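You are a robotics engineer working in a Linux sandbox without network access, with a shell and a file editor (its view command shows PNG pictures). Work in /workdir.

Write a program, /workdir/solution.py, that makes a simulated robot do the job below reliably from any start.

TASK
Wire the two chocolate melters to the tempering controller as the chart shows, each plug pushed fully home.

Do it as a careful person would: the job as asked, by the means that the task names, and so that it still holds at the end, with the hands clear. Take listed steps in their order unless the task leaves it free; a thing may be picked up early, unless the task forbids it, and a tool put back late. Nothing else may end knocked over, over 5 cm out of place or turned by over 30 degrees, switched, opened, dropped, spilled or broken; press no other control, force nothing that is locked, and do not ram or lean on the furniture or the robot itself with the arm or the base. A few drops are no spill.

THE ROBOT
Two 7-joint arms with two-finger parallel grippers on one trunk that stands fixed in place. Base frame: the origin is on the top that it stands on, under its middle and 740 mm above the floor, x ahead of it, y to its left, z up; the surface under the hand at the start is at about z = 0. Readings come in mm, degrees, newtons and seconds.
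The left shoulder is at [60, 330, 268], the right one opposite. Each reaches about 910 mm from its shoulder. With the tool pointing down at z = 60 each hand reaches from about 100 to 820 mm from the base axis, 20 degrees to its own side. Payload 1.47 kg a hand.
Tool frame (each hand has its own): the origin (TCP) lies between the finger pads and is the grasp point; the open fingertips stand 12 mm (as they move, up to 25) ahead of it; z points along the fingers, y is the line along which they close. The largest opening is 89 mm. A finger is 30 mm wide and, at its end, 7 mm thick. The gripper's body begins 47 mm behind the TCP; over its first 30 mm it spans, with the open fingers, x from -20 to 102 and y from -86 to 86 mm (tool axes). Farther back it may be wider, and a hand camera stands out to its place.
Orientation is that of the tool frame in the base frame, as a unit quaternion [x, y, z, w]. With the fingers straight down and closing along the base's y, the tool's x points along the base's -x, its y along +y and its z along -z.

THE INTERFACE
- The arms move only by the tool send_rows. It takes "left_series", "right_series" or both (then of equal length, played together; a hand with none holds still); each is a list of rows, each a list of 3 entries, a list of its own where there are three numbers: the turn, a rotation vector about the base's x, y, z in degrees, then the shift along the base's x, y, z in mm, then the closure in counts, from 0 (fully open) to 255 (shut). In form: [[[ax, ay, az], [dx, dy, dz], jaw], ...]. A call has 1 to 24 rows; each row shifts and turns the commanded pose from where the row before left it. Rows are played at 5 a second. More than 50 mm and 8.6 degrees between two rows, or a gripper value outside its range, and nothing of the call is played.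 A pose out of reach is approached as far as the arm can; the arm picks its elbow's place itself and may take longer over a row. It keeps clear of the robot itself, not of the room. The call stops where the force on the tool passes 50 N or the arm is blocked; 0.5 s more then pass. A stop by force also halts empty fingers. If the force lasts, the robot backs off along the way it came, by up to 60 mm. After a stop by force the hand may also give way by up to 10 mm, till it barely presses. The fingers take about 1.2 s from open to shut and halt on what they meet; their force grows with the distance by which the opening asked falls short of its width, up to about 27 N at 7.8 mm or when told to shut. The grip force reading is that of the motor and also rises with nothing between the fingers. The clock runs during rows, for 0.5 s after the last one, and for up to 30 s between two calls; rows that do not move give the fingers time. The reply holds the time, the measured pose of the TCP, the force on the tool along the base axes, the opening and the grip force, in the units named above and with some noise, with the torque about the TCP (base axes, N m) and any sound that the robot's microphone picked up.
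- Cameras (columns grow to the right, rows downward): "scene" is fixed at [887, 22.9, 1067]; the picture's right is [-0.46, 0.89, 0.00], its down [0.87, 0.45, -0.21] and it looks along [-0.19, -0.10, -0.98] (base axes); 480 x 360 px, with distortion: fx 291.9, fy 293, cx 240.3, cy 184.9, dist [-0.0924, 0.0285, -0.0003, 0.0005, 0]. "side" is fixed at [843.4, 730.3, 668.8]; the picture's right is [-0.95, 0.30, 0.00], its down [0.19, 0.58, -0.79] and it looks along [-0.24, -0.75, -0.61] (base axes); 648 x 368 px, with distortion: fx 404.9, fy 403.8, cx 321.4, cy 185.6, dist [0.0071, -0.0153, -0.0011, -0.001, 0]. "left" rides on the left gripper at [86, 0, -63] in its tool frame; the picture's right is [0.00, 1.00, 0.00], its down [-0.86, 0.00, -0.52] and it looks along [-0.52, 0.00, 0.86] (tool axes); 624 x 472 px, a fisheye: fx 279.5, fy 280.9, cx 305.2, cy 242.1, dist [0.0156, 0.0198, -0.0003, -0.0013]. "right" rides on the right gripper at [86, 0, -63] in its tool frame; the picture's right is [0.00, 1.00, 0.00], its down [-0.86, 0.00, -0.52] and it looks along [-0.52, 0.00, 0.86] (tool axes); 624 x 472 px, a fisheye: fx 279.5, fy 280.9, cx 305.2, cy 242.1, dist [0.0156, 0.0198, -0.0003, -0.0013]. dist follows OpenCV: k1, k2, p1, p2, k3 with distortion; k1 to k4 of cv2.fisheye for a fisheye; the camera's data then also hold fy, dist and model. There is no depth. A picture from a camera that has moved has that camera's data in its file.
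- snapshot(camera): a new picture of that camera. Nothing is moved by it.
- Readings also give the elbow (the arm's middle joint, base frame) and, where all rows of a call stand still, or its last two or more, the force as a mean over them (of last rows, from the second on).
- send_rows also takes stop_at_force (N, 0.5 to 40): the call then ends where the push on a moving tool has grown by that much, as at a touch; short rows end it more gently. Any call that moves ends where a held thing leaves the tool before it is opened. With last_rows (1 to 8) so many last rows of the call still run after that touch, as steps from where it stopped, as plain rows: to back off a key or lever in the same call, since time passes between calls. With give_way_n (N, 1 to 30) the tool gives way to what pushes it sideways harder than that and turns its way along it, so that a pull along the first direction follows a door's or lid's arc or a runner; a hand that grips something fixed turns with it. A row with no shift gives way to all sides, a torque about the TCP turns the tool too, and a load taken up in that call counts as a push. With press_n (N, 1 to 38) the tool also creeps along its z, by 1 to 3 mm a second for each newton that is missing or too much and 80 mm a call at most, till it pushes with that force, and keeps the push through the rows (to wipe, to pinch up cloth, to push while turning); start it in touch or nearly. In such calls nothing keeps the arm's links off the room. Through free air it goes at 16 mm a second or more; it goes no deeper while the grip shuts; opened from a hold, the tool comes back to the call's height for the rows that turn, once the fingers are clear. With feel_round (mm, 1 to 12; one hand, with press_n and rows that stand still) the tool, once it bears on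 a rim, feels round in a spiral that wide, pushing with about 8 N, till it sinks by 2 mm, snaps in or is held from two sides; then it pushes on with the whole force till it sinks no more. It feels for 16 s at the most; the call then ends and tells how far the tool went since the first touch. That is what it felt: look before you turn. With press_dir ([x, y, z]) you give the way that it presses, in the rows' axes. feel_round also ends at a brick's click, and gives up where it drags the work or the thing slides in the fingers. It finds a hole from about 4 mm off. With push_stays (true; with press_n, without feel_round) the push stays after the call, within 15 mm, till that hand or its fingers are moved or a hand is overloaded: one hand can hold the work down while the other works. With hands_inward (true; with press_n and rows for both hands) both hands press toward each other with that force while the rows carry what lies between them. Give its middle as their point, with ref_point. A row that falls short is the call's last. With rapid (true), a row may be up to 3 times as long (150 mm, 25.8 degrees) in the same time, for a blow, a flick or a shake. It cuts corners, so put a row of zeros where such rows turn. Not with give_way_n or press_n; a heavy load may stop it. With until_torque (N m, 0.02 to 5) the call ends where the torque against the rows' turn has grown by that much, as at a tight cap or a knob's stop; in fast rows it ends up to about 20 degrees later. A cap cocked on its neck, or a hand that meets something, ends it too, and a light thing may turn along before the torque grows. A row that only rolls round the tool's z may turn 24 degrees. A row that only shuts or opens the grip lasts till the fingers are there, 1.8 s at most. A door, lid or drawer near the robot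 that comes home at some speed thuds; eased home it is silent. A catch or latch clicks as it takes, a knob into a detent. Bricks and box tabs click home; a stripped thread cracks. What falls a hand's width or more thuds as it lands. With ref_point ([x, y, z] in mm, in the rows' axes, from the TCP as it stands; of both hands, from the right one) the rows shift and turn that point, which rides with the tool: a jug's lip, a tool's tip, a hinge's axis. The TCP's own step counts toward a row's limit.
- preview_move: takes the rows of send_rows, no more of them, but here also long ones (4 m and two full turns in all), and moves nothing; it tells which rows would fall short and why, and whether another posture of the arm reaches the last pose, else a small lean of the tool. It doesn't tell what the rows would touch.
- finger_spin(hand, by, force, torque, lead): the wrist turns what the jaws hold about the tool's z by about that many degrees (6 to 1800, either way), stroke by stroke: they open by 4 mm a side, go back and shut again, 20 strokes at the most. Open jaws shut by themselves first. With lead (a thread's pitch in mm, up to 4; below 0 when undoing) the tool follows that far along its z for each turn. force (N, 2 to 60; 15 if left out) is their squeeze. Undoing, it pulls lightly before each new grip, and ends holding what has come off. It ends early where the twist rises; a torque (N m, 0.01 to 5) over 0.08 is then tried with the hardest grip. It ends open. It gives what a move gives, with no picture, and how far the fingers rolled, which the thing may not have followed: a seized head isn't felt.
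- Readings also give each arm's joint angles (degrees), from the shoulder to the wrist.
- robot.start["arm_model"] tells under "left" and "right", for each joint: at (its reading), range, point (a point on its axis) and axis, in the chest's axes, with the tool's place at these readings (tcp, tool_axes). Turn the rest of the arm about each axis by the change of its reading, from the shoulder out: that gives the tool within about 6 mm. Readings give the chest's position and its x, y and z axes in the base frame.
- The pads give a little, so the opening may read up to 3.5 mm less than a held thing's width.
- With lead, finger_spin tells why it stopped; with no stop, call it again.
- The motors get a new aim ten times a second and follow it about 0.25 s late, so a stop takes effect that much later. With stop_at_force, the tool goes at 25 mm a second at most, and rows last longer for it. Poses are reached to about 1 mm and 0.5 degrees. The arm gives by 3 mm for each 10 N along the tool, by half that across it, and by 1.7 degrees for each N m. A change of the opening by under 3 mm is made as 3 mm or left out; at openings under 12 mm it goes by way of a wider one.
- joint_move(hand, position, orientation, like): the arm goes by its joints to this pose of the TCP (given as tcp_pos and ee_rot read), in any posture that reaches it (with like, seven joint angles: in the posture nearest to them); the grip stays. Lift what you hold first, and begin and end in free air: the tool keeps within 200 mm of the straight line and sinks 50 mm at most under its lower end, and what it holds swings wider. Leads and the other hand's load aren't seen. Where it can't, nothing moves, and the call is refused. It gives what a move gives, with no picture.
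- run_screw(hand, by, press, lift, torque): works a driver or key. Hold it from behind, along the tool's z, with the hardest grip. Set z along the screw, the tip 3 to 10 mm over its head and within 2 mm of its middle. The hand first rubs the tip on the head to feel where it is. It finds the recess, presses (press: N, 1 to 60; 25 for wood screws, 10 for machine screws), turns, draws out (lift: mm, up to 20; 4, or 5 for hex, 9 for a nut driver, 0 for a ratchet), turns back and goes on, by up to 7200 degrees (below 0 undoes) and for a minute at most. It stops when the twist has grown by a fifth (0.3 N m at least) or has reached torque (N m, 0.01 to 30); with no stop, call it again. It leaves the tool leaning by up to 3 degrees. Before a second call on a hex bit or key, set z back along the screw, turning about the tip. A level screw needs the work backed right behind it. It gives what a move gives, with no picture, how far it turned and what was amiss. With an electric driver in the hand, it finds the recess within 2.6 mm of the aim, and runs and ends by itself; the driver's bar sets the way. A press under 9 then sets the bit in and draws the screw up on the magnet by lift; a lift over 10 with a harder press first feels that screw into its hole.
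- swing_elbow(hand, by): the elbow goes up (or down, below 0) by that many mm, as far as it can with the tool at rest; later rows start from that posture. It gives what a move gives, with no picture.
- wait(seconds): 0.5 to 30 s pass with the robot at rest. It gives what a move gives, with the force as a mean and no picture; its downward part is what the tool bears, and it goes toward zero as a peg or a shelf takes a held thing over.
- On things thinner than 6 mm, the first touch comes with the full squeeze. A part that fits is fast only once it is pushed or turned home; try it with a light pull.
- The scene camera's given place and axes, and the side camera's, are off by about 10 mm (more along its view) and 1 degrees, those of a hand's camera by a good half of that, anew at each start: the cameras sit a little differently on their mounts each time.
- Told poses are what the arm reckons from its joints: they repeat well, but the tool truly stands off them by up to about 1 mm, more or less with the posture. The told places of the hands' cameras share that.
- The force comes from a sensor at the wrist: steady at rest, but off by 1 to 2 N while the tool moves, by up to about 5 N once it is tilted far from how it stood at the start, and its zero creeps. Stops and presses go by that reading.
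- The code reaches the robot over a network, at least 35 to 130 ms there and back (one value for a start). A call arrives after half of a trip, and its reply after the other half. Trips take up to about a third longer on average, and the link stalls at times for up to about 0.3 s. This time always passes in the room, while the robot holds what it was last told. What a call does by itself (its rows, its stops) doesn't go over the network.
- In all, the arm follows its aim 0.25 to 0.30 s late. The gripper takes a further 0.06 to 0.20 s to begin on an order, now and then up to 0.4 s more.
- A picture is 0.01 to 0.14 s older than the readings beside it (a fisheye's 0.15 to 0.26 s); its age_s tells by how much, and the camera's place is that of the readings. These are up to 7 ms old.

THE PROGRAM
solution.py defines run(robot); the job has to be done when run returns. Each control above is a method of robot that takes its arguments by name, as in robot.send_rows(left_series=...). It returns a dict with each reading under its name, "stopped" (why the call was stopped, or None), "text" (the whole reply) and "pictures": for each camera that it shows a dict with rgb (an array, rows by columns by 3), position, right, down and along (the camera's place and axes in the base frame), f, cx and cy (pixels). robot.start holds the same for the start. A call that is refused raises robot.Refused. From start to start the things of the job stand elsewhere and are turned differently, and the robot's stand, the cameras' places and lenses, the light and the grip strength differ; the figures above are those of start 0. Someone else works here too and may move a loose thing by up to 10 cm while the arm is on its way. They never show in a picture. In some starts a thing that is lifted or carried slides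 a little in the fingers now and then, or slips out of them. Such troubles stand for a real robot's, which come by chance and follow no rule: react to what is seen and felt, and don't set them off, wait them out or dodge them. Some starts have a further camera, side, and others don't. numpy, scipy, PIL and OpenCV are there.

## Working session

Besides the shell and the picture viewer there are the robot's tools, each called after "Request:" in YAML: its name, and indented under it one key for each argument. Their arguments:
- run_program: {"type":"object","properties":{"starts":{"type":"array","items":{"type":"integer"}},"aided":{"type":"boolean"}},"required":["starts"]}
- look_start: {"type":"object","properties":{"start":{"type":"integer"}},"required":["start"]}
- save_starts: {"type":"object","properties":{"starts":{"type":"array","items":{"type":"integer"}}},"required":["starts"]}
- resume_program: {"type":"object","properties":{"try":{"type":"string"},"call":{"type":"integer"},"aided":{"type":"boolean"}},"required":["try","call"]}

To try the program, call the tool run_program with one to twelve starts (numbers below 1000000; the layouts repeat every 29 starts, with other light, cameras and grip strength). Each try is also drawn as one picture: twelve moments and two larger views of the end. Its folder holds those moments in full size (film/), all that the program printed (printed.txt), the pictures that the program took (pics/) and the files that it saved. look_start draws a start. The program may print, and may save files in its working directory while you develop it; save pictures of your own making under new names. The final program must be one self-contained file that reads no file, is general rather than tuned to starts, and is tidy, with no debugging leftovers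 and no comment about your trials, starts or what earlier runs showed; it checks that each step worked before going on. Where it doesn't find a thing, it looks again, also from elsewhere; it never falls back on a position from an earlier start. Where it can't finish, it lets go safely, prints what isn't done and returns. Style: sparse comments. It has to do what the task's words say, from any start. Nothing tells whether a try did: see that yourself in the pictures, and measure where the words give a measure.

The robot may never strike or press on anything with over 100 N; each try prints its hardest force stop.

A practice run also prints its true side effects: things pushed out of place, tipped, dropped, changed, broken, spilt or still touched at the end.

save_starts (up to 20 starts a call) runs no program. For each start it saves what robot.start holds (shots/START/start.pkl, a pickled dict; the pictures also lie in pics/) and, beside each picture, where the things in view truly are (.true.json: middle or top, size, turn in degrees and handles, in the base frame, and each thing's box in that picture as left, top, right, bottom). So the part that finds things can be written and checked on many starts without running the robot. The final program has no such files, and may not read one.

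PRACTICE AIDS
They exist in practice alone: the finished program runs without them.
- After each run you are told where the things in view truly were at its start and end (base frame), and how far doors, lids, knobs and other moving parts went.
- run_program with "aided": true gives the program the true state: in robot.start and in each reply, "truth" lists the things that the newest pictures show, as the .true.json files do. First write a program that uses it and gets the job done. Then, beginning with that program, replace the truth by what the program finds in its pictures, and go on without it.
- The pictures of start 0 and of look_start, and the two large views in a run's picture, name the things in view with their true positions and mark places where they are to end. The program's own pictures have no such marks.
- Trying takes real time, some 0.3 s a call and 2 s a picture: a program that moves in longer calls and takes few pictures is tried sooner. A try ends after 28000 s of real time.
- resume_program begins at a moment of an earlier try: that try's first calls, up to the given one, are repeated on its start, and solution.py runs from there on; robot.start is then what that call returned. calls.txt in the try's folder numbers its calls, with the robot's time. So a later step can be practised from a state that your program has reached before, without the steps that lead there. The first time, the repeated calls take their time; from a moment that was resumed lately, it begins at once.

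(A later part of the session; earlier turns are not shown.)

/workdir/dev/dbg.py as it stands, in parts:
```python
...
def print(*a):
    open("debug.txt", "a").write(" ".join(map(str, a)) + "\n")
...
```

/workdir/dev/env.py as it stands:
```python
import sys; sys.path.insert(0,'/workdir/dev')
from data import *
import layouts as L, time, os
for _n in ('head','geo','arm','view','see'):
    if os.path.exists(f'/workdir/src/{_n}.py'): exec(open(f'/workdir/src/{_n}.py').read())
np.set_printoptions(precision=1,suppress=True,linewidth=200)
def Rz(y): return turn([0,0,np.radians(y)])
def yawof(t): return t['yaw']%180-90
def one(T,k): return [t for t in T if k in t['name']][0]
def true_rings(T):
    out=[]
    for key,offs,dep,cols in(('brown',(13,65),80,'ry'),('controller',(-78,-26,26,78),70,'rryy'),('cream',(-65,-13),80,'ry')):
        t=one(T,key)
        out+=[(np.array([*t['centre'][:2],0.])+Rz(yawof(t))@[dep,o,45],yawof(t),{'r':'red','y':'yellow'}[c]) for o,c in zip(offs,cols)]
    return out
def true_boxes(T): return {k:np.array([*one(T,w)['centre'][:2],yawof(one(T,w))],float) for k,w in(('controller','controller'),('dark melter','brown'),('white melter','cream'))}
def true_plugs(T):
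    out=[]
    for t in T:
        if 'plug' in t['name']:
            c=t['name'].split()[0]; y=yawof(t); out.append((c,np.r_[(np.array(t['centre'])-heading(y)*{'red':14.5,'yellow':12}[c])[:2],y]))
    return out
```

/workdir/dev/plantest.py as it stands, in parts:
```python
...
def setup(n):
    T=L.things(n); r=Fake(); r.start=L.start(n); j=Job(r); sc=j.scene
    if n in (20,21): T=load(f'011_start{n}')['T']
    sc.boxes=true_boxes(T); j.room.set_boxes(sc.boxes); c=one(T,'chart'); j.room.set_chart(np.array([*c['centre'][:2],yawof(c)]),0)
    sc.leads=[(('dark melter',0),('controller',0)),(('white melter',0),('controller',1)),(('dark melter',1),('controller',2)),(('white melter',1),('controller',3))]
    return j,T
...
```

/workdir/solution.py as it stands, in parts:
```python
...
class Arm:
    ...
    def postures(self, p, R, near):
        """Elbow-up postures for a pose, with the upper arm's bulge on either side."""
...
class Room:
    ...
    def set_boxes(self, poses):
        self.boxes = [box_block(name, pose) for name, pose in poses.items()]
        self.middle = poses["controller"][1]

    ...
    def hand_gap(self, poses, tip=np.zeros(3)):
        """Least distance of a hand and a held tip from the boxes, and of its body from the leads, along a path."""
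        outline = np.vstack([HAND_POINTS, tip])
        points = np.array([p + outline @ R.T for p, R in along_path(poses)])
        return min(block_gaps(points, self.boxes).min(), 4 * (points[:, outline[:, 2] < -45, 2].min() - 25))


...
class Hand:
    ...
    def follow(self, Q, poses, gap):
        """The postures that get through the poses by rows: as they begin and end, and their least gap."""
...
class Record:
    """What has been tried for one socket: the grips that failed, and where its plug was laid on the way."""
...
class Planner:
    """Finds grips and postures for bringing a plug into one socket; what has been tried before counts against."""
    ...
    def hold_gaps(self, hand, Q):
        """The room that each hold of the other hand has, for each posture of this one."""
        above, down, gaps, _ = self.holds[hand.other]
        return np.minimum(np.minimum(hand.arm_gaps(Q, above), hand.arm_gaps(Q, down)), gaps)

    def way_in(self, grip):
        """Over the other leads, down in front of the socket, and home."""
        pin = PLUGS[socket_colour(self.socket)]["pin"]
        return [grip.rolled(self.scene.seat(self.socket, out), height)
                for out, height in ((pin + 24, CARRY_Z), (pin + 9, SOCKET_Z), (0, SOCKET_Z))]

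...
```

```bash
cd /workdir; cat src/motion.py src/scene.py
```

```text
# ---------------------------------------------------------------- moving the arms

class Trouble(Exception):
    """A step did not work out."""


def worth(gaps):
    """Room counts in full only up to a point."""
    return np.minimum(gaps, 25) + 0.15 * np.clip(gaps - 25, 0, 20)


class Room:
    """What the arms keep clear of. Wide blocks stand in for the chart and the boxes until they are found."""

    def __init__(self):
        self.pole = block([0, 0, 0], [0, 0, 600], [45, 45, 600])
        self.chart = [block([250, 0, 0], [0, 0, 190], [85, 380, 190]), block([75, 0, 0], [0, 0, 190], [90, 160, 190])]
        self.boxes = [block([470, 0, 0], [0, 0, 65], [130, 480, 65])]
        self.middle = 0.0

    def set_chart(self, pose, doubt):
        self.chart = [block(pose, [-12, 0, 238], np.array([6, 210, 151]) + doubt, -CHART_LEAN)]

    def set_boxes(self, poses):
        self.boxes = [box_block(name, pose) for name, pose in poses.items()]
        self.middle = poses["controller"][1]

    def gap(self, balls, radii):
        """Least distance from the chart, the camera's pole and the wall on the right."""
        wall = balls[..., 1] - self.middle + WALL_DISTANCE
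        return (np.minimum(block_gaps(balls, self.chart + [self.pole]), wall) - radii).min(-1)

    def box_gap(self, balls, radii):
        return (block_gaps(balls, self.boxes) - radii).min(-1)

    def hand_gap(self, poses, tip=np.zeros(3)):
        """Least distance of a hand and a held tip from the boxes, and of its body from the leads, along a path."""
        outline = np.vstack([HAND_POINTS, tip])
        points = np.array([p + outline @ R.T for p, R in along_path(poses)])
        return min(block_gaps(points, self.boxes).min(), 4 * (points[:, outline[:, 2] < -45, 2].min() - 25))


class Link:
    """Calls the robot, and keeps its last readings and whether a plug was heard to snap in."""

    def __init__(self, robot):
        self.robot, self.state, self.snapped = robot, robot.start, False

    def call(self, name, **arguments):
        try:
            self.state = getattr(self.robot, name)(**arguments)
        except self.robot.Refused as refusal:
            raise Trouble("%s was refused: %s" % (name, refusal))
        self.snapped |= any(line.startswith("heard") and "snap" in line for line in self.state["text"].splitlines())
        debug_call(self, name, arguments)  #DBG
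        return self.state["stopped"]

    def bear(self, forces, most=12.0):
        """Move each hand against its own give, so that it comes nearer to feeling the force asked for it."""
        series = {}
        for hand, force in forces.items():
            excess = 0.75 * (hand.force - force)
            shift = hand.arm.give(hand.q) @ excess / max(1, np.linalg.norm(excess) / most)
            series[hand.side + "_series"] = [hand.row(shift), hand.row()]
        return self.call("send_rows", **series)


class Hand:
    def __init__(self, link, room, side):
        self.link, self.room, self.side = link, room, side
        self.arm = Arm(link.robot.start, side)
        self.outward = -self.arm.inward
        self.mount = np.zeros(6)
        self.jaw, self.zero = 0, np.zeros(3)
        self.other = None

    pos = property(lambda self: np.array(self.link.state[self.side + "_tcp_pos"]))
    rot = property(lambda self: Rotation.from_quat(self.link.state[self.side + "_ee_rot"]).as_matrix())
    q = property(lambda self: np.radians(self.link.state[self.side + "_joint angles"]))
    force = property(lambda self: np.array(self.link.state[self.side + "_wrist_force"]) - self.zero)
    width = property(lambda self: self.link.state[self.side + "_width"])

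    def row(self, shift=np.zeros(3), vec=np.zeros(3)):
        return [np.degrees(vec).tolist(), shift.tolist(), self.jaw]

    def send(self, rows, **options):
        return self.link.call("send_rows", **{self.side + "_series": rows}, **options)

    def rest(self, count=2, **options):
        return self.send([self.row()] * count, **options)

    def tare(self):
        self.rest()
        self.zero = self.zero + self.force

    def set_opening(self, width):
        jaw = 255 if width == 0 else int(np.clip(155 + (35 - width) * 2.85, 0, 255))
        if jaw != self.jaw:
            self.jaw = jaw
            self.rest(1)

    def go(self, p, R=None, mm=40.0, **options):
        """A straight move; tells why it was stopped, if it was."""
        p0, R0 = self.pos, self.rot
        R = R0 if R is None else R
        n = len(pose_steps(p0, R0, p, R, mm))
        for first in range(0, n, 24):
            stopped = self.send([self.row((p - p0) / n, turn_between(R0, R) / n)] * min(24, n - first), **options)
            if stopped:
                return stopped
        return None

    def move(self, p, R=None, **options):
        """A straight move that has to get there."""
        stopped = self.go(p, R, **options)
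        if not stopped and np.linalg.norm(self.pos - p) > 3:
            stopped = self.rest() or self.go(p, R, **options)
        if stopped or np.linalg.norm(self.pos - p) > 4:
            raise Trouble("the %s hand did not get to %s: %s" % (self.side, np.round(p), stopped or "out of reach"))

    def rise(self):
        """Go up until a cord that is caught on a finger would pull, and work such a cord off."""
        self.go(self.pos + 6 * UP)
        start, across = self.pos, self.rot[:, 1] * [1, 1, 0]
        for sideways in (20, -20, 45, -45, 0):
            tops = [np.r_[self.pos[:2], max(z, start[2])] for z in np.arange(CLEAR_Z, 90, -20)]
            top = next((top for top in tops if self.has_room(top, self.rot)), tops[-1])
            if not self.go(top, mm=10, stop_at_force=4):
                return
            debug("  caught", self.pos, self.force)  #DBG
            low = np.r_[start[:2], np.clip(self.pos[2] - 25, start[2], max(start[2], 95))]
            self.go(low, mm=10, stop_at_force=4)
            self.set_opening(55)
            self.go(low + sideways * across, mm=5, stop_at_force=3)
        raise Trouble("a cord is caught on the %s hand" % self.side)

    def room_gap(self, Q):
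        """Least distance of the arm from the things of the room, for each posture; the hand may be at a box."""
        balls, radii, n = self.arm.balls(Q), self.arm.radii, len(LINK_BALLS)
        return np.minimum(self.room.gap(balls, radii), self.room.box_gap(balls[:, :n], radii[:n]))

    def arm_gaps(self, Q, others):
        """Least distance between this arm in each posture and the other one in each of its."""
        mine, theirs = self.arm.balls(Q)[:, UPPER_ARM:], self.other.arm.balls(others)[:, UPPER_ARM:]
        radii = self.arm.radii[UPPER_ARM:]
        d = cdist(mine.reshape(-1, 3), theirs.reshape(-1, 3)).reshape(len(Q), len(radii), len(others), -1)
        return (d - radii[:, None, None] - radii).min((1, 3))

    def free_gap(self, Q):
        """Least distance from anything, the table and the leads on it included."""
        balls, radii = self.arm.balls(Q), self.arm.radii
        return np.minimum.reduce([self.room.gap(balls, radii), self.room.box_gap(balls, radii),
                                  (balls[..., 2] - radii).min(1) - 35, self.arm_gaps(Q, self.other.q[None])[:, 0]])

    def follow(self, Q, poses, gap):
        """The postures that get through the poses by rows: as they begin and end, and their least gap."""
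        end, least = Q, np.full(len(Q), np.inf)
        for p, R in along_path(poses):
            if len(Q):
                end, there = self.arm.solve(end, p, R)
                least = np.minimum(least, gap(end))
                keep = there & (least > LEAST_GAP)
                Q, end, least = Q[keep], end[keep], least[keep]
        return Q, end, least

    def has_room(self, p, R):
        """Whether the arm gets from here to a pose by rows, and no nearer to anything than it should or already is."""
        slack = max(LEAST_GAP + 3 - self.room_gap(self.q[None])[0], 0)
        return len(self.follow(self.q[None], [(self.pos, self.rot), (p, R)], lambda Q: self.room_gap(Q) + slack)[0]) > 0

    def way_margin(self, way):
        """Worst lack of room along joint moves; more room is wanted the farther from their ends."""
        Q = np.vstack([np.linspace(a, b, 2 + int(np.abs(b - a).max() / 0.06)) for a, b in zip(way, way[1:])])
        gaps = self.free_gap(Q)
        run = np.r_[0, np.cumsum(np.abs(np.diff(Q[:, :6], axis=0)).max(1))]
        wanted = np.minimum(np.minimum(gaps[0] + 30 * run, gaps[-1] + 30 * (run[-1] - run)), 45)
        return (45 * (gaps - wanted) / np.maximum(wanted, 10)).min()

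    def find_way(self, goal):
        start, rng = self.q, np.random.default_rng(0)
        way = [start, goal]
        best = self.way_margin(way)
        for attempt in range(600):
            if best > -5 - attempt / 40:
                break
            spread = (0.15 + attempt / 800) * np.array([1, 0.6, 1, 0.6, 0.6, 0.6, 0.3])
            if attempt % 3 == 2 and len(way) > 2:
                vias = way[1:-1] + rng.normal(0, 0.3, (len(way) - 2, 7)) * spread
            else:
                shares = rng.random((1, 1)) if attempt % 3 else np.array([[0.1], [0.9]])
                vias = start + (goal - start) * shares + rng.normal(0, 1, (len(shares), 7)) * spread
            trial = [start, *np.clip(vias, self.arm.low, self.arm.high), goal]
            margin = self.way_margin(trial)
            if margin > best:
                best, way = margin, trial
        debug("   way", self.side, len(way), attempt, round(best), np.degrees(goal).round())  #DBG
        return way if best > -22 else None

    def travel(self, goals):
        """Joint moves to the first of the postures with a free way, short enough to stay on that way."""
        way = next(filter(None, map(self.find_way, goals[:3])), None)
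        if way is None:
            raise Trouble("no free way for the %s arm" % self.side)
        for a, b in zip(way, way[1:]):
            for q in np.linspace(a, b, 2 + int(np.abs(b - a).max() / 0.9))[1:]:
                p, R = self.arm.pose(q)
                stopped = self.link.call("joint_move", hand=self.side, position=p.tolist(), like=np.degrees(q).tolist(),
                                         orientation=Rotation.from_matrix(R).as_quat().tolist())
                if stopped:
                    raise Trouble("the %s arm was stopped: %s" % (self.side, stopped))

    def merit(self, Q, gaps):
        """Room, a short way and joints off their limits."""
        limit = np.minimum(Q - self.arm.low, self.arm.high - Q).min(1)
        return worth(gaps) - 3 * np.abs(Q - self.q)[:, :6].max(1) - 60 * np.maximum(0.25 - limit, 0)

    def reach(self, p, R):
        """Travel to a pose in free air, or to one a little higher or farther out if that has more room."""
        for least, offset in itertools.product((25, LEAST_GAP), ([0, 0, 0], [0, 0, 40], [-20, 60, 40], [-40, 120, 70])):
            Q = self.arm.postures(np.add(p, np.multiply(offset, [1, self.outward, 1])), R, self.q)
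            gaps = self.free_gap(Q) if len(Q) else np.zeros(0)
            if (gaps > least).any():
                Q, gaps = Q[gaps > least], gaps[gaps > least]
                return self.travel(Q[np.argsort(-self.merit(Q, gaps))])
        raise Trouble("the %s arm has no room at %s" % (self.side, np.round(p)))

    def look(self):
        self.link.call("wait", seconds=0.5)
        return View(self.link.robot.snapshot(camera=self.side)["pictures"][self.side], self.mount)
# ---------------------------------------------------------------- what is where

class Scene:
    """Looks with the hands' cameras and keeps track of the boxes and the plugs."""

    def __init__(self, hands, room):
        self.hands, self.room = hands, room
        self.boxes, self.views = {}, []
        self.leads = []     # pairs of sockets to be joined
        self.plugs = {}     # for each empty socket the loose plug that belongs in it
        self.doubted = []   # what was taken for a plug, but did not look or feel like one from close by
        self.begun = set()  # sockets that a plug was put into
        self.entered = set()    # those in which it is seen
        self.home = set()   # those in which it is fully home

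    def look_from(self, hand, p, R):
        try:
            hand.reach(p, R)
        except Trouble:
            debug("  no look:", p)  #DBG
            return []
        return [hand.look()]

    def park(self, hand):
        hand.reach([540, self.room.middle + hand.outward * 430, 330], tool_down(0))

    def seat(self, socket, out=0.0):
        """A plug in a socket, or `out` in front of it."""
        pose = self.boxes[socket[0]]
        front = place(socket_point(*socket) + [out, 0, 0], pose)
        return Plug(socket_colour(socket), np.r_[front[:2], pose[2]], SOCKET_Z)

    def blocks(self):
        plugs = [block(self.seat(socket).pose, [22, 0, SOCKET_Z], [24, 7, 7]) for socket in self.entered]
        return self.room.boxes + plugs

    def chart_views(self):
        for x, y, z, yaw, lean in ((440, 260, 375, 25, 35), (480, 170, 400, 10, 30), (460, 340, 350, 40, 40)):
            for hand in self.hands:
                for view in self.look_from(hand, [x, hand.outward * y, z], tool_down(hand.outward * yaw, lean)):
                    yield hand, view

    def table_views(self):
        """Rounds of pictures of the boxes' faces and of the table in front of them."""
        face = self.boxes["controller"][0] + BOXES["controller"]["depth"] if self.boxes else 510
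        left, right = self.hands
        for x, z, lean, spots in ((125, 255, -4, ((left, 240), (right, -240))),
                                  (130, 220, -18, ((right, -400), (left, 70))),
                                  (130, 220, -18, ((left, 400), (right, -70))),
                                  (110, 190, 5, ((right, -180), (left, 180)))):
            yield [(hand, view) for hand, y in spots
                   for view in self.look_from(hand, [min(face + x, 660), self.room.middle + y, z], tool_down(0, lean))]

    def get_bearings(self):
        """Find the chart and the boxes, calibrate the cameras on the sockets, and read the wiring."""
        more_charts, charts, fits = self.chart_views(), [], []
        for hand, view in more_charts:
            charts.append((hand, view))
            fits.append(find_chart([view]))
            if len(fits) >= 2 and max(fit[1] for fit in fits) > CHART_SEEN:
                break
        else:
            raise Trouble("the chart was not found")
        chart = max(fits, key=lambda fit: fit[1])[0]
        self.room.set_chart(chart, 6)

        shots = []
        for more in self.table_views():
            shots += more
            boxes = find_boxes([view for _, view in shots]) if shots else {}
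            if len(boxes) == len(BOXES):
                break
        else:
            raise Trouble("the melters and the controller were not all found")
        self.boxes = boxes
        self.room.set_boxes(boxes)
        self.calibrate(shots)

        for hand, view in charts:
            view.set_mount(hand.mount)
        chart = find_chart([view for _, view in charts], chart)[0]
        self.room.set_chart(chart, 0)
        while True:
            leads, clearness = read_chart([view for _, view in charts], chart)
            if clearness > LINE_SEEN:
                debug("chart", chart, leads, clearness)  #DBG
                self.leads = leads
                return
            charts.append(next(more_charts, None))
            if charts[-1] is None:
                raise Trouble("the chart could not be read")

    def calibrate(self, shots):
        face = self.boxes["controller"][0] + BOXES["controller"]["depth"]
        for hand in self.hands:
            self.park(hand.other)
            for x, y, z, yaw, lean in ((130, 130, 230, 0, 0), (90, 210, 150, 45, 0),
                                       (90, 80, 150, -45, 0), (70, 130, 110, 0, 15)):
                p = [face + x, self.room.middle + hand.outward * y, z]
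                shots += [(hand, view) for view in self.look_from(hand, p, tool_down(hand.outward * yaw, lean))]
        cameras = [[view for owner, view in shots if owner is hand] for hand in self.hands]
        for reach in (20, 6):
            sightings = sight_rings([view for _, view in shots], self.boxes, reach)
            self.boxes, mounts, errors = adjust(sightings, self.boxes, cameras)
        debug("calibrated", len(errors), np.median(errors), mounts, self.boxes)  #DBG
        if np.count_nonzero(errors < 2) < 16:
            raise Trouble("the sockets were not seen well enough")
        for hand, mount in zip(self.hands, mounts):
            hand.mount = mount
            hand.set_opening(26)
        self.room.set_boxes(self.boxes)

    def survey(self):
        """Look at the table afresh, and from elsewhere while something is missing or in doubt."""
        self.views, found = [], {colour: [] for colour in PLUGS}
        for shots in self.table_views():
            views = [view for _, view in shots]
            self.views += views
            if not views:
                continue
            sure = self.locate_boxes()
            self.check_sockets()
            plugs = {}
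            for colour in PLUGS:
                if any(socket_colour(socket) == colour for socket in self.empty_sockets()):
                    for view in views:
                        found[colour] += [(plug, np.linalg.norm(plug.at(0) - view.pos))
                                          for plug in find_plugs(view, colour, self.blocks(), view.pos, 350)]
                    ranges = dict(found[colour])
                    choice, clear = self.sort_plugs(colour, distinct(ranges, lambda p: p.quality - ranges[p] / 600))
                    plugs.update(choice)
                    sure &= clear
            if sure:
                break
        if not self.views:
            raise Trouble("the table could not be looked at")
        self.plugs = plugs
        debug_survey(self)  #DBG

    def locate_boxes(self):
        def sight(poses):
            sightings = sight_rings(self.views, poses, 12)
            return sightings, [name for name in BOXES if len({s[2] for s in sightings if s[1] == name}) < 2]

        poses = self.boxes
        sightings, lost = sight(poses)
        if lost:
            poses = {**poses, **{name: pose for name, pose in find_boxes(self.views, poses).items() if name in lost}}
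            sightings, lost = sight(poses)
        fitted = adjust(sightings, poses)[0] if sightings else {}
        for name, pose in fitted.items():
            points = [socket_point(name, index) for index in (0, -1)]
            if name not in lost and np.abs(place(points, pose) - place(points, self.boxes[name])).max() > 2:
                debug("  box moved", name, self.boxes[name], pose)  #DBG
                self.boxes[name] = pose
        self.room.set_boxes(self.boxes)
        return not any(socket[0] in lost for socket in self.empty_sockets())

    def check_sockets(self):
        self.entered = set()
        for socket in self.begun:
            seat = self.seat(socket)
            views = [view for view in self.views if view.sees_past_fingers(seat.at(np.array([10, 50]))).all()]
            views.sort(key=lambda view: np.linalg.norm(view.pos - seat.at(BODY)))
            outs = [out for out in (standing_out(view, seat) for view in views[:2]) if out is not None]
            if outs or not views:
                self.entered.add(socket)
            if outs and min(outs) > 4.5:
                self.home.discard(socket)

    def empty_sockets(self):
        return [socket for lead in self.leads for socket in lead if socket not in self.entered]

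    def sort_plugs(self, colour, found):
        """Which plug goes to which socket, so that each lead joins a pair; and whether that pairing is clear."""
        sockets = [socket for socket in self.empty_sockets() if socket_colour(socket) == colour]
        leads = [lead for lead in self.leads if set(lead) & set(sockets)]
        seated = {socket: self.seat(socket) for lead in leads for socket in lead if socket in self.entered}
        found = found[:len(sockets) + 2]
        ends = found + list(seated.values())
        doubts = np.zeros((len(ends), len(ends)))
        if len(leads) > 1 or len(found) != len(sockets):
            for i, end in enumerate(ends):
                near = sorted(self.views, key=lambda view: np.linalg.norm(view.pos - end.at(100)))[:3]
                doubts[i] = np.min([[link[0] for link in links(view, end, ends)] for view in near], 0)
        doubts = np.minimum(doubts, doubts.T)

        def cost(plugs, lead):
            a, b = (plugs[socket] for socket in lead)
            total = doubts[ends.index(a), ends.index(b)] if a and b else NO_LINK + 10 * [a, b].count(None)
            before = [self.plugs[socket] for socket in lead if self.plugs.get(socket)]
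            if a and b and not self.plugs:
                total += min(abs(wrap(a.pose[2] - b.pose[2])) / 10, 2)
                total += min(abs((a.at(0) - b.at(0)) @ heading(a.pose[2])) / 15, 2)
            for socket in lead:
                plug = plugs[socket]
                if plug and socket in sockets:
                    total += (np.linalg.norm(plug.at(0) - self.seat(socket).at(0)) / 300) ** 2
                    total += 30 * max(0.8 - plug.quality, 0)
                    total += min(4 * sum(plug.distance(other.at(BODY / 2)) < 8 for other in self.doubted), 8)
                    total += min([np.linalg.norm(plug.at(0) - old.at(0)) / 30 for old in before] + [3])
            return total

        pairings, unseen = {}, [None] * min(len(sockets), 2 + len(sockets) - len(found))
        for choice in itertools.permutations(found + unseen, len(sockets)):
            plugs = {**seated, **dict(zip(sockets, choice))}
            key = frozenset(frozenset(plugs[socket] for socket in lead) for lead in leads)
            total = sum(cost(plugs, lead) for lead in leads)
            if total < pairings.get(key, (np.inf,))[0]:
                pairings[key] = total, dict(zip(sockets, choice))
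        ranked = sorted(pairings.values(), key=lambda entry: entry[0]) + [(np.inf, None)]
        debug("  sorted", colour, len(found), "of", len(sockets), np.array([r[0] for r in ranked[:3]]), [int(100 * p.quality) for p in found])  #DBG
        return ranked[0][1], ranked[0][0] < min(ranked[1][0] - 2, 18 * len(leads))

    def mate(self, socket):
        return next(b for lead in self.leads for a, b in (lead, lead[::-1]) if a == socket)

    def cords_round(self, socket):
        """The socket's plug with its cord, and points on all that it or a hand may get caught in."""
        plug, mate = self.plugs[socket], self.mate(socket)
        other_end = self.seat(mate) if mate in self.entered else self.plugs[mate]
        cord, others = split_cords(self.views, plug, other_end, self.room.boxes)
        lanes = [self.seat(socket).at(np.arange(0, 60, 0.7)) for socket in self.entered]
        return replace(plug, cord=cord), np.vstack([others, *lanes])

    def look_down_on(self, plug):
        """The plug as a camera straight above it sees it; that picture also tells best what lies across it."""
        hand = self.hands[int(plug.pose[1] < self.room.middle)]
        self.park(hand.other)
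        hand.reach(np.r_[plug.at(BODY)[:2] - [86, 0], 190], tool_down(0))
        return self.look_again(hand, plug)

    def look_again(self, hand, plug):
        """The plug as the hand above it sees it now."""
        view = hand.look()
        self.views.append(view)
        seen = refit_plug(view, plug.colour, fit_plug(view, plug.colour, plug.pose, plug.height, 2.4, 1)[0])
        debug_hover(self, plug, seen)  #DBG
        if seen.quality < 0.7 * PLUG_SEEN or np.linalg.norm(seen.at(BODY / 2) - plug.at(BODY / 2)) > 10:
            self.doubted.append(plug)
            raise Trouble("the %s plug is not where it was" % plug.colour)
        return seen
```

```bash
cd /workdir; ls runs/024_start5006/pics | tail -6; cat runs/024_start5006/pics/$(ls runs/024_start5006/pics | grep json | tail -1); echo; cat dev/xjob.py dev/mkx.sh dev/replan.py; cat dev/plantest.py | head -40; nproc; uptime
```

```text
784_right.json
784_right.png
825_left.json
825_left.png
828_right.json
828_right.png
{"position": [731.5, -271.2, 322.1], "right": [-0.0033, -1.0, -0.0009], "down": [-0.8901, 0.0025, 0.4557], "along": [-0.4557, 0.0023, -0.8902], "f": 279.5, "cx": 305.2, "cy": 242.1, "fy": 280.9, "dist": [0.0156, 0.0198, -0.0003, -0.0013], "model": "fisheye", "age_s": 0.208}
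np.set_printoptions(precision=1,suppress=True,linewidth=200)
def Rz(y): return turn([0,0,np.radians(y)])
class XJob:
    def __init__(s,robot):
        s.robot=robot; s.state=robot.start
        if 'arm_model' not in robot.start: robot.start.update(MODEL0)
        s.L,s.R=Hand(s,'left'),Hand(s,'right'); s.L.other=s.R; s.R.other=s.L
        T=s.truth(); s.blocks=[]
        ch=[t for t in T if 'chart' in t['name']][0]; y=ch['yaw']%180-90; c=np.array([*ch['centre'][:2],0.])
        s.blocks.append((c+Rz(y)@[-12,0,238],Rz(y)@turn([0,np.radians(-20),0]),np.array([6,210,151])))
        for t in T:
            if 'melter' in t['name'] or 'controller' in t['name']:
                z=t['size']; s.blocks.append((np.array([*t['centre'][:2],z[2]/2]),Rz(t['yaw']%180-90),np.array([z[1]/2,z[0]/2,z[2]/2])))
    def truth(s,name=''):
        T=s.robot.snapshot(camera='scene')['truth']; T=T['things'] if isinstance(T,dict) else T
        return [t for t in T if name in t['name']]
    def room_gaps(s,B,r,all=False):
        n=len(r) if all else len(LINK_BALLS)
        g=(block_gaps(B,s.blocks[0])-r).min(1)
        for b in s.blocks[1:]: g=np.minimum(g,(block_gaps(B[:,:n],b)-r[:n]).min(1))
        return np.minimum.reduce([g,(B[...,1]-r+630).min(1),(B[...,2]-r).min(1)])
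    def call(s,name,**k):
        s.state=r=getattr(s.robot,name)(**k)
        h='left' if 'left_series' in k or k.get('hand')=='left' else 'right'
        print(' ',name,h,r['time_s'],r[h+'_tcp_pos'],np.degrees(turn_between(tool_down(0),Rotation.from_quat(r[h+'_ee_rot']).as_matrix())),'F',r[h+'_wrist_force'],'T',r[h+'_torque'],'w',r[h+'_width'],r['stopped'] or '',' '.join(l for l in r['text'].split('\n') if l.split(':')[0] not in ('time_s','chest position','chest axes') and not l.startswith(('left_','right_','left joints','right joints','truth')))[:400])
        return r
cd /workdir; cat src/head.py src/arm.py src/view.py src/motion.py dev/model0.py dev/xjob.py tmp/t.py > solution.py
# usage: replan.py RUN:call,call[,call]:socket ...   socket like d0, c3, w1
import sys; sys.path.insert(0,'/workdir/dev')
__name__='x'
exec(open('/workdir/dev/top.py').read()); exec(open('/workdir/dev/plantest.py').read())
import re
debug_survey=lambda *a:None; debug=print
ims=[]
for arg in sys.argv[1:]:
    run,calls,sock=arg.split(':'); n=int(run.split('start')[1])%29
    log=entries(run); j,T=setup(n); sc=j.scene
    es=[min(log,key=lambda e:abs(e['call']-int(c))) for c in calls.split(',')]
    line=[l for l in open(f'/workdir/runs/{run}/debug.txt') if l.startswith('chart')][0]
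    sc.leads=eval(line[line.index('[(('):line.rindex(']')+1])
    sc.boxes=es[-1]['boxes']; j.room.set_boxes(sc.boxes)
    later=[e for e in log if e['call']>es[-1]['call']]
    sc.begun=set((later[0] if later else es[-1])['entered'])
    vs=[view_of(e) for e in es]
    sc.table_views=lambda: iter([[(None,v) for v in vs]])
    sc.survey(); s=({'d':'dark melter','c':'controller','w':'white melter'}[sock[0]],int(sock[1]))
    t0=time.time(); plug,cords=sc.cords_round(s); pl=Planner(sc,s,Record()); d=pl.insertion(plug,cords); print('direct',d and (d.grip.hand.side,d.grip.back,d.grip.lean,d.grip.roll,d.gap),[int(Grip(j.hands[0],b).meets(cords,plug).sum()) for b in (18,23,29)]); plan=pl.plan(plug,cords)
    x0,y0,res=480,plug.pose[1]-250,1.0
    im=top(vs,x0=x0,x1=850,y0=y0,y1=y0+500,res=res); px=lambda p:(int((p[1]-y0)/res),int((p[0]-x0)/res))
    for p in cords[::2]: cv2.circle(im,px(p),1,(255,int(min(255,p[2]*8)),0),-1)
    for p in plug.cord: cv2.circle(im,px(p),1,(0,255,0),-1)
    cv2.line(im,px(plug.at(0)),px(plug.at(TAIL)),(0,0,0),2)
    if plan:
        g=plan.grip; p,R=g.pose(plug); cv2.line(im,px(p-14*R[:,1]),px(p+14*R[:,1]),(255,255,255),3)
        if plan.end: cv2.arrowedLine(im,px(p),px(plan.end[0]),(255,0,255),2)
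        if plan.dragged: e=plug.moved(plan.end[0]-p,g.back); cv2.line(im,px(e.at(0)),px(e.at(TAIL)),(255,0,255),3)
        print(arg,plug.pose.round(),len(plug.cord),g.hand.side,g.back,g.lean,g.skew,'gap %d'%plan.gap,'meets',g.meets(cords,plug).sum(),plan.dragged,plan.end and (plan.end[0]-p).round(),'%.0fs'%(time.time()-t0),flush=True)
    else: print(arg,'NONE')
    cv2.putText(im,arg[9:],(4,360),0,0.5,(0,255,0),1); ims.append(im[:370,:500])
while len(ims)%3: ims.append(ims[0]*0)
cv2.imwrite('/workdir/tmp/m.png',np.vstack([np.hstack(ims[k:k+3]) for k in range(0,len(ims),3)]))
import sys; sys.path.insert(0,'/workdir/dev')
exec(open('/workdir/dev/env.py').read()); exec(open('/workdir/solution.py').read())
debug=lambda *a:None
import builtins; print=builtins.print
class Fake:
    Refused=KeyError
def setup(n):
    T=L.things(n); r=Fake(); r.start=L.start(n); j=Job(r); sc=j.scene
    if n in (20,21): T=load(f'011_start{n}')['T']
    sc.boxes=true_boxes(T); j.room.set_boxes(sc.boxes); c=one(T,'chart'); j.room.set_chart(np.array([*c['centre'][:2],yawof(c)]),0)
    sc.leads=[(('dark melter',0),('controller',0)),(('white melter',0),('controller',1)),(('dark melter',1),('controller',2)),(('white melter',1),('controller',3))]
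    return j,T
if __name__=='__main__':
  for n in map(int,sys.argv[1:]):
    j,T=setup(n); sc=j.scene; line=[]; t0=time.time()
    for col in PLUGS:
        P=sorted([Plug(c,q,PLUGS[c]['radius']) for c,q in true_plugs(T) if c==col],key=lambda p:p.pose[1])
        S=[s for l in sc.leads if socket_colour(l[0])==col for s in sorted(l,key=lambda s:sc.seat(s).pose[1])]
        for p,s in zip(P,S):
            t1=time.time(); txt=''
            for hop in range(5):
                p.cord=p.at(TAIL+6*np.arange(20))*[1,1,0]; pl=Planner(sc,s,Record()); plan=pl.plan(p,np.zeros((0,3)))
                if plan is None: txt+='NONE%s'%p.pose.round(); break
                g=plan.grip; txt+=g.hand.side[0]+'%d'%plan.gap
                if plan.end is None: txt+='' if (g.back,g.lean,g.roll)==(23,3,0) else '(b%d l%d r%d)'%(g.back,g.lean,g.roll); break
                if plan.dragged: q=p.moved(plan.end[0]-g.pose(p)[0],g.back); txt+='[DRAG %d,%d,%d:b%d->%d,%d,%d]'%(*p.pose,g.back,*q.pose); p=q; continue
                pp,R=plan.end; yaw=wrap(np.degrees(np.arctan2(R[1,0],R[0,0]))-180*round(g.skew/180))
                q=Plug(col,np.r_[(pp-g.back*heading(yaw))[:2],yaw],p.height)
                txt+='[%d,%d:l%d s%d->%d,%d,%d]'%(*p.pose[:2],g.lean,g.skew,*q.pose); p=q
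            sp=pl.second_push(); txt+='' if sp and sp.gap>12 else '<2nd %s>'%(sp and int(sp.gap))
            line.append(txt+('{%.0fs}'%(time.time()-t1) if time.time()-t1>8 else ''))
    print(n,' '.join(line),'%.0fs'%(time.time()-t0),flush=True)
2
 22:41:39 up 15:01,  0 users,  load average: 0.06, 0.03, 0.11
```

```bash
cd /workdir; cat src/arm.py; grep -n "def standing_out" -A32 src/see.py; grep -n "class Plug" -A48 src/see.py
```

```text
# ---------------------------------------------------------------- arm model

ARM_LENGTH, WRIST_BACK = 722.0, 247.0
# link, centre (ahead, inward, up from the shoulder, arm upright and folded), radius
LINK_BALLS = np.array([
    [0, 0, 0, 0, 52], [0, 0, 45, 0, 50],
    [1, 0, 85, 0, 46], [1, 0, 85, 45, 46], [1, 0, 85, 90, 48], [1, 0, 85, 130, 50],
    [1, 0, 45, 130, 52], [1, 0, 0, 50, 50], [1, 0, 0, 90, 52], [1, 0, -12, 126, 51], [1, 0, 0, 130, 52],
    [1, 0, 0, 170, 52], [1, 0, 0, 210, 52],
    [2, 10, -20, 245, 55], [2, 30, -45, 270, 55], [2, 52, -50, 293, 52],
    [3, 52, 10, 293, 50], [3, 52, 55, 293, 50], [3, 95, 55, 285, 52], [3, 130, 35, 255, 54],
    [3, 130, 10, 210, 52], [3, 130, 0, 165, 48], [3, 130, 0, 120, 46],
    [4, 130, 0, 80, 46], [4, 130, -30, 40, 44], [4, 130, -50, -5, 42], [4, 130, -50, -50, 44],
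    [5, 130, 0, -50, 46], [5, 130, 35, -50, 44], [5, 170, 0, -50, 48], [5, 206, 0, -35, 48],
    [5, 206, 0, -80, 46], [5, 206, 0, -125, 44]], float)
UPPER_ARM = np.count_nonzero(LINK_BALLS[:, 0] < 2)
# centre in the tool frame, radius
HAND_BALLS = np.array([[0, 0, -140, 48], [0, 22, -90, 38], [0, -22, -90, 38], [0, 52, -60, 24], [0, -52, -60, 24],
                       [95, 0, -85, 26], [60, 0, -115, 22], [-42, 0, -108, 28], [0, 0, 0, 28]], float)
# the hand more closely, as points on its outline; each part is given by x from, x to, half of y, z from, z to
HAND_PARTS = [(-15, 15, 22, -10, 25), (-15, 15, 40, -35, -10), (-20, 20, 66, -77, -47), (-34, 34, 56, -120, -80),
              (-42, 42, 54, -190, -120), (-60, -35, 20, -130, -86), (78, 116, 20, -105, -68)]
HAND_POINTS = np.vstack([grid(np.linspace(x0, x1, 5), np.linspace(-y, y, 9), np.linspace(z0, z1, 3)).reshape(-1, 3)
                         for x0, x1, y, z0, z1 in HAND_PARTS])


class Arm:
    """Kinematics and a hull of balls, for many postures (rows of Q, radians) at once."""

    def __init__(self, start, side):
        model, chest = start["arm_model"][side], np.array(start["chest position"])
        self.inward = 1.0 if side == "right" else -1.0
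        self.at = np.radians(model["at"])
        self.low, self.high = np.radians(np.array(model["range"]) + [3, -3]).T
        self.points = np.array(model["point"]) + chest
        self.axes = np.array(model["axis"]) / np.linalg.norm(model["axis"], axis=1)[:, None]
        self.cross = np.cross(np.eye(3), self.axes[:, None])
        self.tcp = np.array(model["tcp"]) + chest
        self.tool = Rotation.from_matrix(np.array(model["tool_axes"]).T).as_matrix()
        link = LINK_BALLS[:, 0].astype(int)
        R, t = self.links(np.radians([[0, 0, 0, 180, 0, 0, 0]]))
        centres = self.points[1] + LINK_BALLS[:, 1:4] * [1, self.inward, 1]
        centres = np.einsum("nji,nj->ni", R[0, link], centres - t[0, link])
        self.centres = np.vstack([centres, self.tcp + HAND_BALLS[:, :3] @ self.tool.T])
        self.link = np.r_[link, [6] * len(HAND_BALLS)]
        self.radii = np.r_[LINK_BALLS[:, 4], HAND_BALLS[:, 3]]

    def links(self, Q):
        angle = (Q - self.at)[..., None, None]
        R = np.eye(3) + np.sin(angle) * self.cross + (1 - np.cos(angle)) * (self.cross @ self.cross)
        t = self.points - np.einsum("nkij,kj->nki", R, self.points)
        for i in range(1, 7):
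            t[:, i] = np.einsum("nij,nj->ni", R[:, i - 1], t[:, i]) + t[:, i - 1]
            R[:, i] = R[:, i - 1] @ R[:, i]
        return R, t

    def pose(self, q):
        R, t = self.links(q[None])
        return R[0, 6] @ self.tcp + t[0, 6], R[0, 6] @ self.tool

    def balls(self, Q):
        R, t = self.links(Q)
        return np.einsum("nkij,kj->nki", R[:, self.link], self.centres) + t[:, self.link]

    def rates(self, R, t, tcp):
        """How each joint shifts (m) and turns the tool, per radian."""
        axes = np.einsum("nkij,kj->nki", R, self.axes)
        lever = (tcp[:, None] - np.einsum("nkij,kj->nki", R, self.points) - t) / 1000
        return np.concatenate([np.cross(axes, lever), axes], 2)

    def give(self, q):
        """The matrix that turns a force on the tool (N) into how far it gives (mm)."""
        shifts = self.rates(*self.links(q[None]), self.pose(q)[0][None])[0, :, :3]
        return 1.17 * shifts.T @ shifts + 0.23 * np.eye(3)

    def solve(self, Q, p, R, rounds=12):
        """Least joint motion to the pose, as the robot's own rows make it; also tells which got there."""
        for _ in range(rounds):
            Rl, tl = self.links(Q)
            tcp = Rl[:, 6] @ self.tcp + tl[:, 6]
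            err = np.c_[(p - tcp) / 1000, turn_between(Rl[:, 6] @ self.tool, R)]
            there = (err ** 2).sum(1) < 1e-6
            if there.all():
                break
            Jt = self.rates(Rl, tl, tcp)
            step = (Jt @ np.linalg.solve(Jt.swapaxes(1, 2) @ Jt + 1e-5 * np.eye(6), err[..., None]))[..., 0]
            Q = np.clip(Q + step / np.maximum(1, np.abs(step).max(1, keepdims=True) / 0.35), self.low, self.high)
        return Q, there

    def may_reach(self, p, R):
        """A quick bound: the wrist has to lie within the arm's length of the shoulder."""
        return np.linalg.norm(p - WRIST_BACK * R[:, 2] - self.points[1]) < ARM_LENGTH

    def postures(self, p, R, near):
        """Elbow-up postures for a pose, with the upper arm's bulge on either side."""
        if not self.may_reach(p, R):
            return np.zeros((0, 7))
        seeds = [[j1, j2, j3, 90, 0, 60, 0] for swing in range(-54, 101, 14)
                 for j1, j2, j3 in ((20 - swing, 40, swing), (200 - swing, -40, swing - 180))]
        Q, there = self.solve(np.vstack([np.radians(seeds), near]), p, R, 30)
        return Q[there & (Q[:, 0] > -1.1)]
356:def standing_out(view, seat):
357-    """How far a plug stands out of its socket, by the step at the rear of its body; None if none is seen there."""
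358-    r = PLUGS[seat.colour]["radius"]
359-    sight = place(view.pos - seat.at(BODY), [0, 0, -seat.pose[2]]) * [0, 1, 1]
360-    toward = sight / np.linalg.norm(sight)
361-    across = np.cross([1, 0, 0], toward)
362-    backs, sides = np.arange(BODY - 12, BODY + 24, 0.5), np.arange(-r - 3, r + 3.1, 0.5)
363-    points = np.multiply.outer(backs, [1, 0, 0])[:, None] + np.outer(sides, across) - 0.5 * r * toward
364-    widths = 0.5 * view.lead(seat.colour, place(points + seat.height * UP, seat.pose)).sum(1)
365-    body = np.median(widths[:14])
366-    if not 1.4 * r < body < 2.7 * r or widths[14:].min() > 0.82 * body:
367-        return None
368-    return backs[14 + np.argmax(widths[14:] < 0.82 * body)] - BODY
189:class Plug:
190-    """`pose` is that of the body's front, with x running back toward the cord."""
191-    colour: str
192-    pose: np.ndarray
193-    height: float
194-    quality: float = 1.0
195-    cord: np.ndarray = None     # its way from the tail on, in steps of 6 mm
196-
197-    def at(self, back):
198-        return place(np.multiply.outer(back, [1.0, 0, 0]) + self.height * UP, self.pose)
199-
200-    def distance(self, points, front=0.0, rear=TAIL - 8):
201-        """From a stretch of the plug's axis, seen from above."""
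202-        x, y, _ = np.moveaxis(place(points - self.at(0), [0, 0, -self.pose[2]]), -1, 0)
203-        return np.hypot(x - np.clip(x, front, rear), y)
204-
205-    def crowding(self, cords, berth):
206-        """How much of other cords lies within `berth` of the plug and the beginning of its own cord."""
207-        return np.maximum(1 - self.distance(cords, -PLUGS[self.colour]["pin"], TAIL + 25) / berth, 0).sum()
208-
209-    def along(self, back):
210-        """The point of the plug or its cord so far from the front, and the heading there."""
211-        if back <= TAIL:
212-            return self.at(back), self.pose[2]
213-        before, point, after = self.cord[int((back - TAIL) / 6) + np.array([-2, 0, 2])]
214-        return point, bearing(after - before)
215-
216-    def moved(self, vec, back=0.0):
217-        """Where the plug comes to lie when a point of it, or of its cord, is pulled along the table."""
218-        if back <= TAIL:
219-            return Plug(self.colour, self.pose + [*vec[:2], 0], self.height)
220-        line = (self.along(back)[0] + vec - self.at(0))[:2]
221-        share = 1 - back / np.linalg.norm(line)
222-        return Plug(self.colour, np.r_[self.pose[:2] + share * line, bearing(line)], self.height) if share > 0 else self
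223-
224-
225-def fit_plug(view, colour, pose, height, step, rounds):
226-    """Fit the outline of a level plug to the picture."""
227-    r = PLUGS[colour]["radius"]
228-    sight = place(view.pos - [*pose[:2], height], [0, 0, -pose[2]])
229-    toward = sight * [0, 1, 1] / np.linalg.norm(sight[1:])
230-    across, back = np.cross([1, 0, 0], toward), np.array([1.0, 0, 0])
231-    band = max(1.2, 1.3 * np.linalg.norm(sight) / view.pic["f"])
232-    flanks = [(s * back + side * r * across, side * across) for s in (5, 9, 13, 17, 21, 24) for side in (-1, 1)]
233-    front = [(r * (np.sign(sight[0]) * np.cos(a) * toward + np.sin(a) * across), -back) for a in np.linspace(-1, 1, 7)]
234-    edge, outward = np.moveaxis(np.array(flanks + front), 1, 0)
235-    inside = np.vstack([edge - band * outward, np.outer([12, 20, 31, 35, 39, 43], back)]) + height * UP
236-    outside = np.vstack([edge + band * outward, np.outer([-5, -7, -9, -11, -13, -15], back) + front[3][0]])
237-
```

```bash
cd /workdir; cp solution.py keep_final_024.py; cat dev/layouts.py | head -40; cat > tmp/f5005.py <<'EOF'
__name__='x'
exec(open('/workdir/dev/plantest.py').read())
j,T=setup(17); sc=j.scene
print(sc.boxes)
for boxes in (dict(sc.boxes), {'controller':np.array([474,31,4.]),'white melter':np.array([502,268,-11.]),'dark melter':np.array([476,-204,4.])}):
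    sc.boxes=boxes; j.room.set_boxes(boxes)
    s=('controller',3); pl=Planner(sc,s,Record())
    for cost,g in pl.grips:
        way=pl.way_in(g); hg=j.room.hand_gap(way)
        if hg>-3:
            end=g.hand.follow(g.hand.arm.postures(*way[1],g.hand.q),way[1:],g.hand.room_gap)[1]
            print(g.hand.side,g.back,g.lean,g.roll,'hand gap %.1f'%hg,len(end),pl.hold_gaps(g.hand,end).max().round(1) if len(end) else None)
    print()
EOF
python3 tmp/f5005.py
```

```text
import json,glob,pickle,numpy as np
def things(n):
    out=[]
    for f in sorted(glob.glob(f'/workdir/shots/{n}/pics/*.true.json')):
        for t in json.load(open(f))['things']:
            if not any(t['name']==o['name'] and np.linalg.norm(np.array(t['centre'])-o['centre'])<2 for o in out): out.append(t)
    return out
def start(n): return pickle.load(open(f'/workdir/shots/{n}/start.pkl','rb'))
if __name__=='__main__':
    for n in range(29):
        T=things(n); s=start(n)
        g=lambda k:[t for t in T if k in t['name']]
        f=lambda t:'(%d,%d,%d)'%(t['centre'][0],t['centre'][1],(t['yaw']-90+90)%180-90)
        print(n,'chart',*map(f,g('chart')),'D',*map(f,g('brown')),'C',*map(f,g('controller')),'W',*map(f,g('cream')),'| L',np.round(s['left_tcp_pos']),'R',np.round(s['right_tcp_pos']),list(s['pictures']))
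        for l in g('lead'):
            c=np.array(l['corners'])[:2,:2]
            col=l['name'].split()[0]
            ps=[min(g(col+' plug'),key=lambda t:np.linalg.norm(t['centre'][:2]-k)) for k in c]
            print('      ',col[0],*map(f,ps),end='')
        print('  others',sorted({t['name'] for t in T if not any(k in t['name'] for k in('plug','lead','melter','controller','chart'))}))
{'controller': array([481.,  32.,   4.]), 'dark melter': array([ 478., -203.,    4.]), 'white melter': array([506., 270.,  -9.])}
left 23 3 -15 hand gap 1.2 6 26.7
right 23 3 18 hand gap 5.5 5 35.6
left 23 10 -15 hand gap 3.2 3 43.3
left 23 3 -28 hand gap 5.5 3 11.9
right 23 10 18 hand gap 3.9 4 44.2
left 18 3 -15 hand gap 0.5 8 24.1
right 23 3 30 hand gap 2.7 8 47.2
left 29 3 -15 hand gap 2.5 6 30.2
right 18 3 18 hand gap 0.5 5 32.8
right 29 3 18 hand gap 6.3 4 39.1
left 23 10 -28 hand gap 3.9 2 19.6
left 18 10 -15 hand gap -1.1 4 39.9
right 23 10 30 hand gap 3.9 6 47.2
left 18 3 -28 hand gap 0.5 3 11.9
left 29 10 -15 hand gap 2.0 3 47.6
right 18 10 18 hand gap -1.1 4 41.0
right 18 3 30 hand gap 0.5 8 47.2
left 29 3 -28 hand gap 6.2 2 11.9
right 29 10 18 hand gap 6.9 3 47.2
right 29 3 30 hand gap 2.7 7 47.2
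left 29 -8 -15 hand gap 0.9 14 12.5
right 29 -8 18 hand gap 0.6 10 28.3
left 18 10 -28 hand gap -1.1 2 18.9
right 18 10 30 hand gap -1.1 7 47.2
left 29 10 -28 hand gap 9.9 1 20.4
right 29 10 30 hand gap 9.9 6 48.4
left 29 -8 -28 hand gap -1.5 8 -10.6
right 29 -8 30 hand gap -2.5 12 47.1

left 23 3 -15 hand gap -1.5 8 26.7
right 23 3 18 hand gap 2.7 5 35.4
left 23 10 -15 hand gap 1.0 4 43.3
left 23 3 -28 hand gap 5.5 3 -2.8
right 23 10 18 hand gap 3.9 4 44.2
left 18 3 -15 hand gap -0.5 8 24.1
right 23 3 30 hand gap 2.7 8 46.4
left 29 3 -15 hand gap -0.5 7 30.2
right 18 3 18 hand gap 0.5 6 32.8
right 29 3 18 hand gap 3.9 5 39.0
left 23 10 -28 hand gap 3.9 2 22.8
left 18 10 -15 hand gap -1.1 4 39.9
right 23 10 30 hand gap 3.9 7 46.4
left 18 3 -28 hand gap 0.5 3 -7.3
left 29 10 -15 hand gap 1.0 3 43.7
right 18 10 18 hand gap -1.1 4 41.0
right 18 3 30 hand gap 0.5 9 46.4
left 29 3 -28 hand gap 6.2 3 2.5
right 29 10 18 hand gap 4.4 4 46.4
right 29 3 30 hand gap 2.7 8 46.4
left 29 -8 -15 hand gap -2.2 15 12.5
right 29 -8 18 hand gap 0.6 13 28.3
left 18 10 -28 hand gap -1.1 2 19.7
right 18 10 30 hand gap -1.1 7 46.4
left 29 10 -28 hand gap 9.9 2 23.8
right 29 10 30 hand gap 9.9 6 46.4
left 29 -8 -28 hand gap -1.5 9 -28.9
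right 29 -8 30 hand gap -2.5 13 46.4
```

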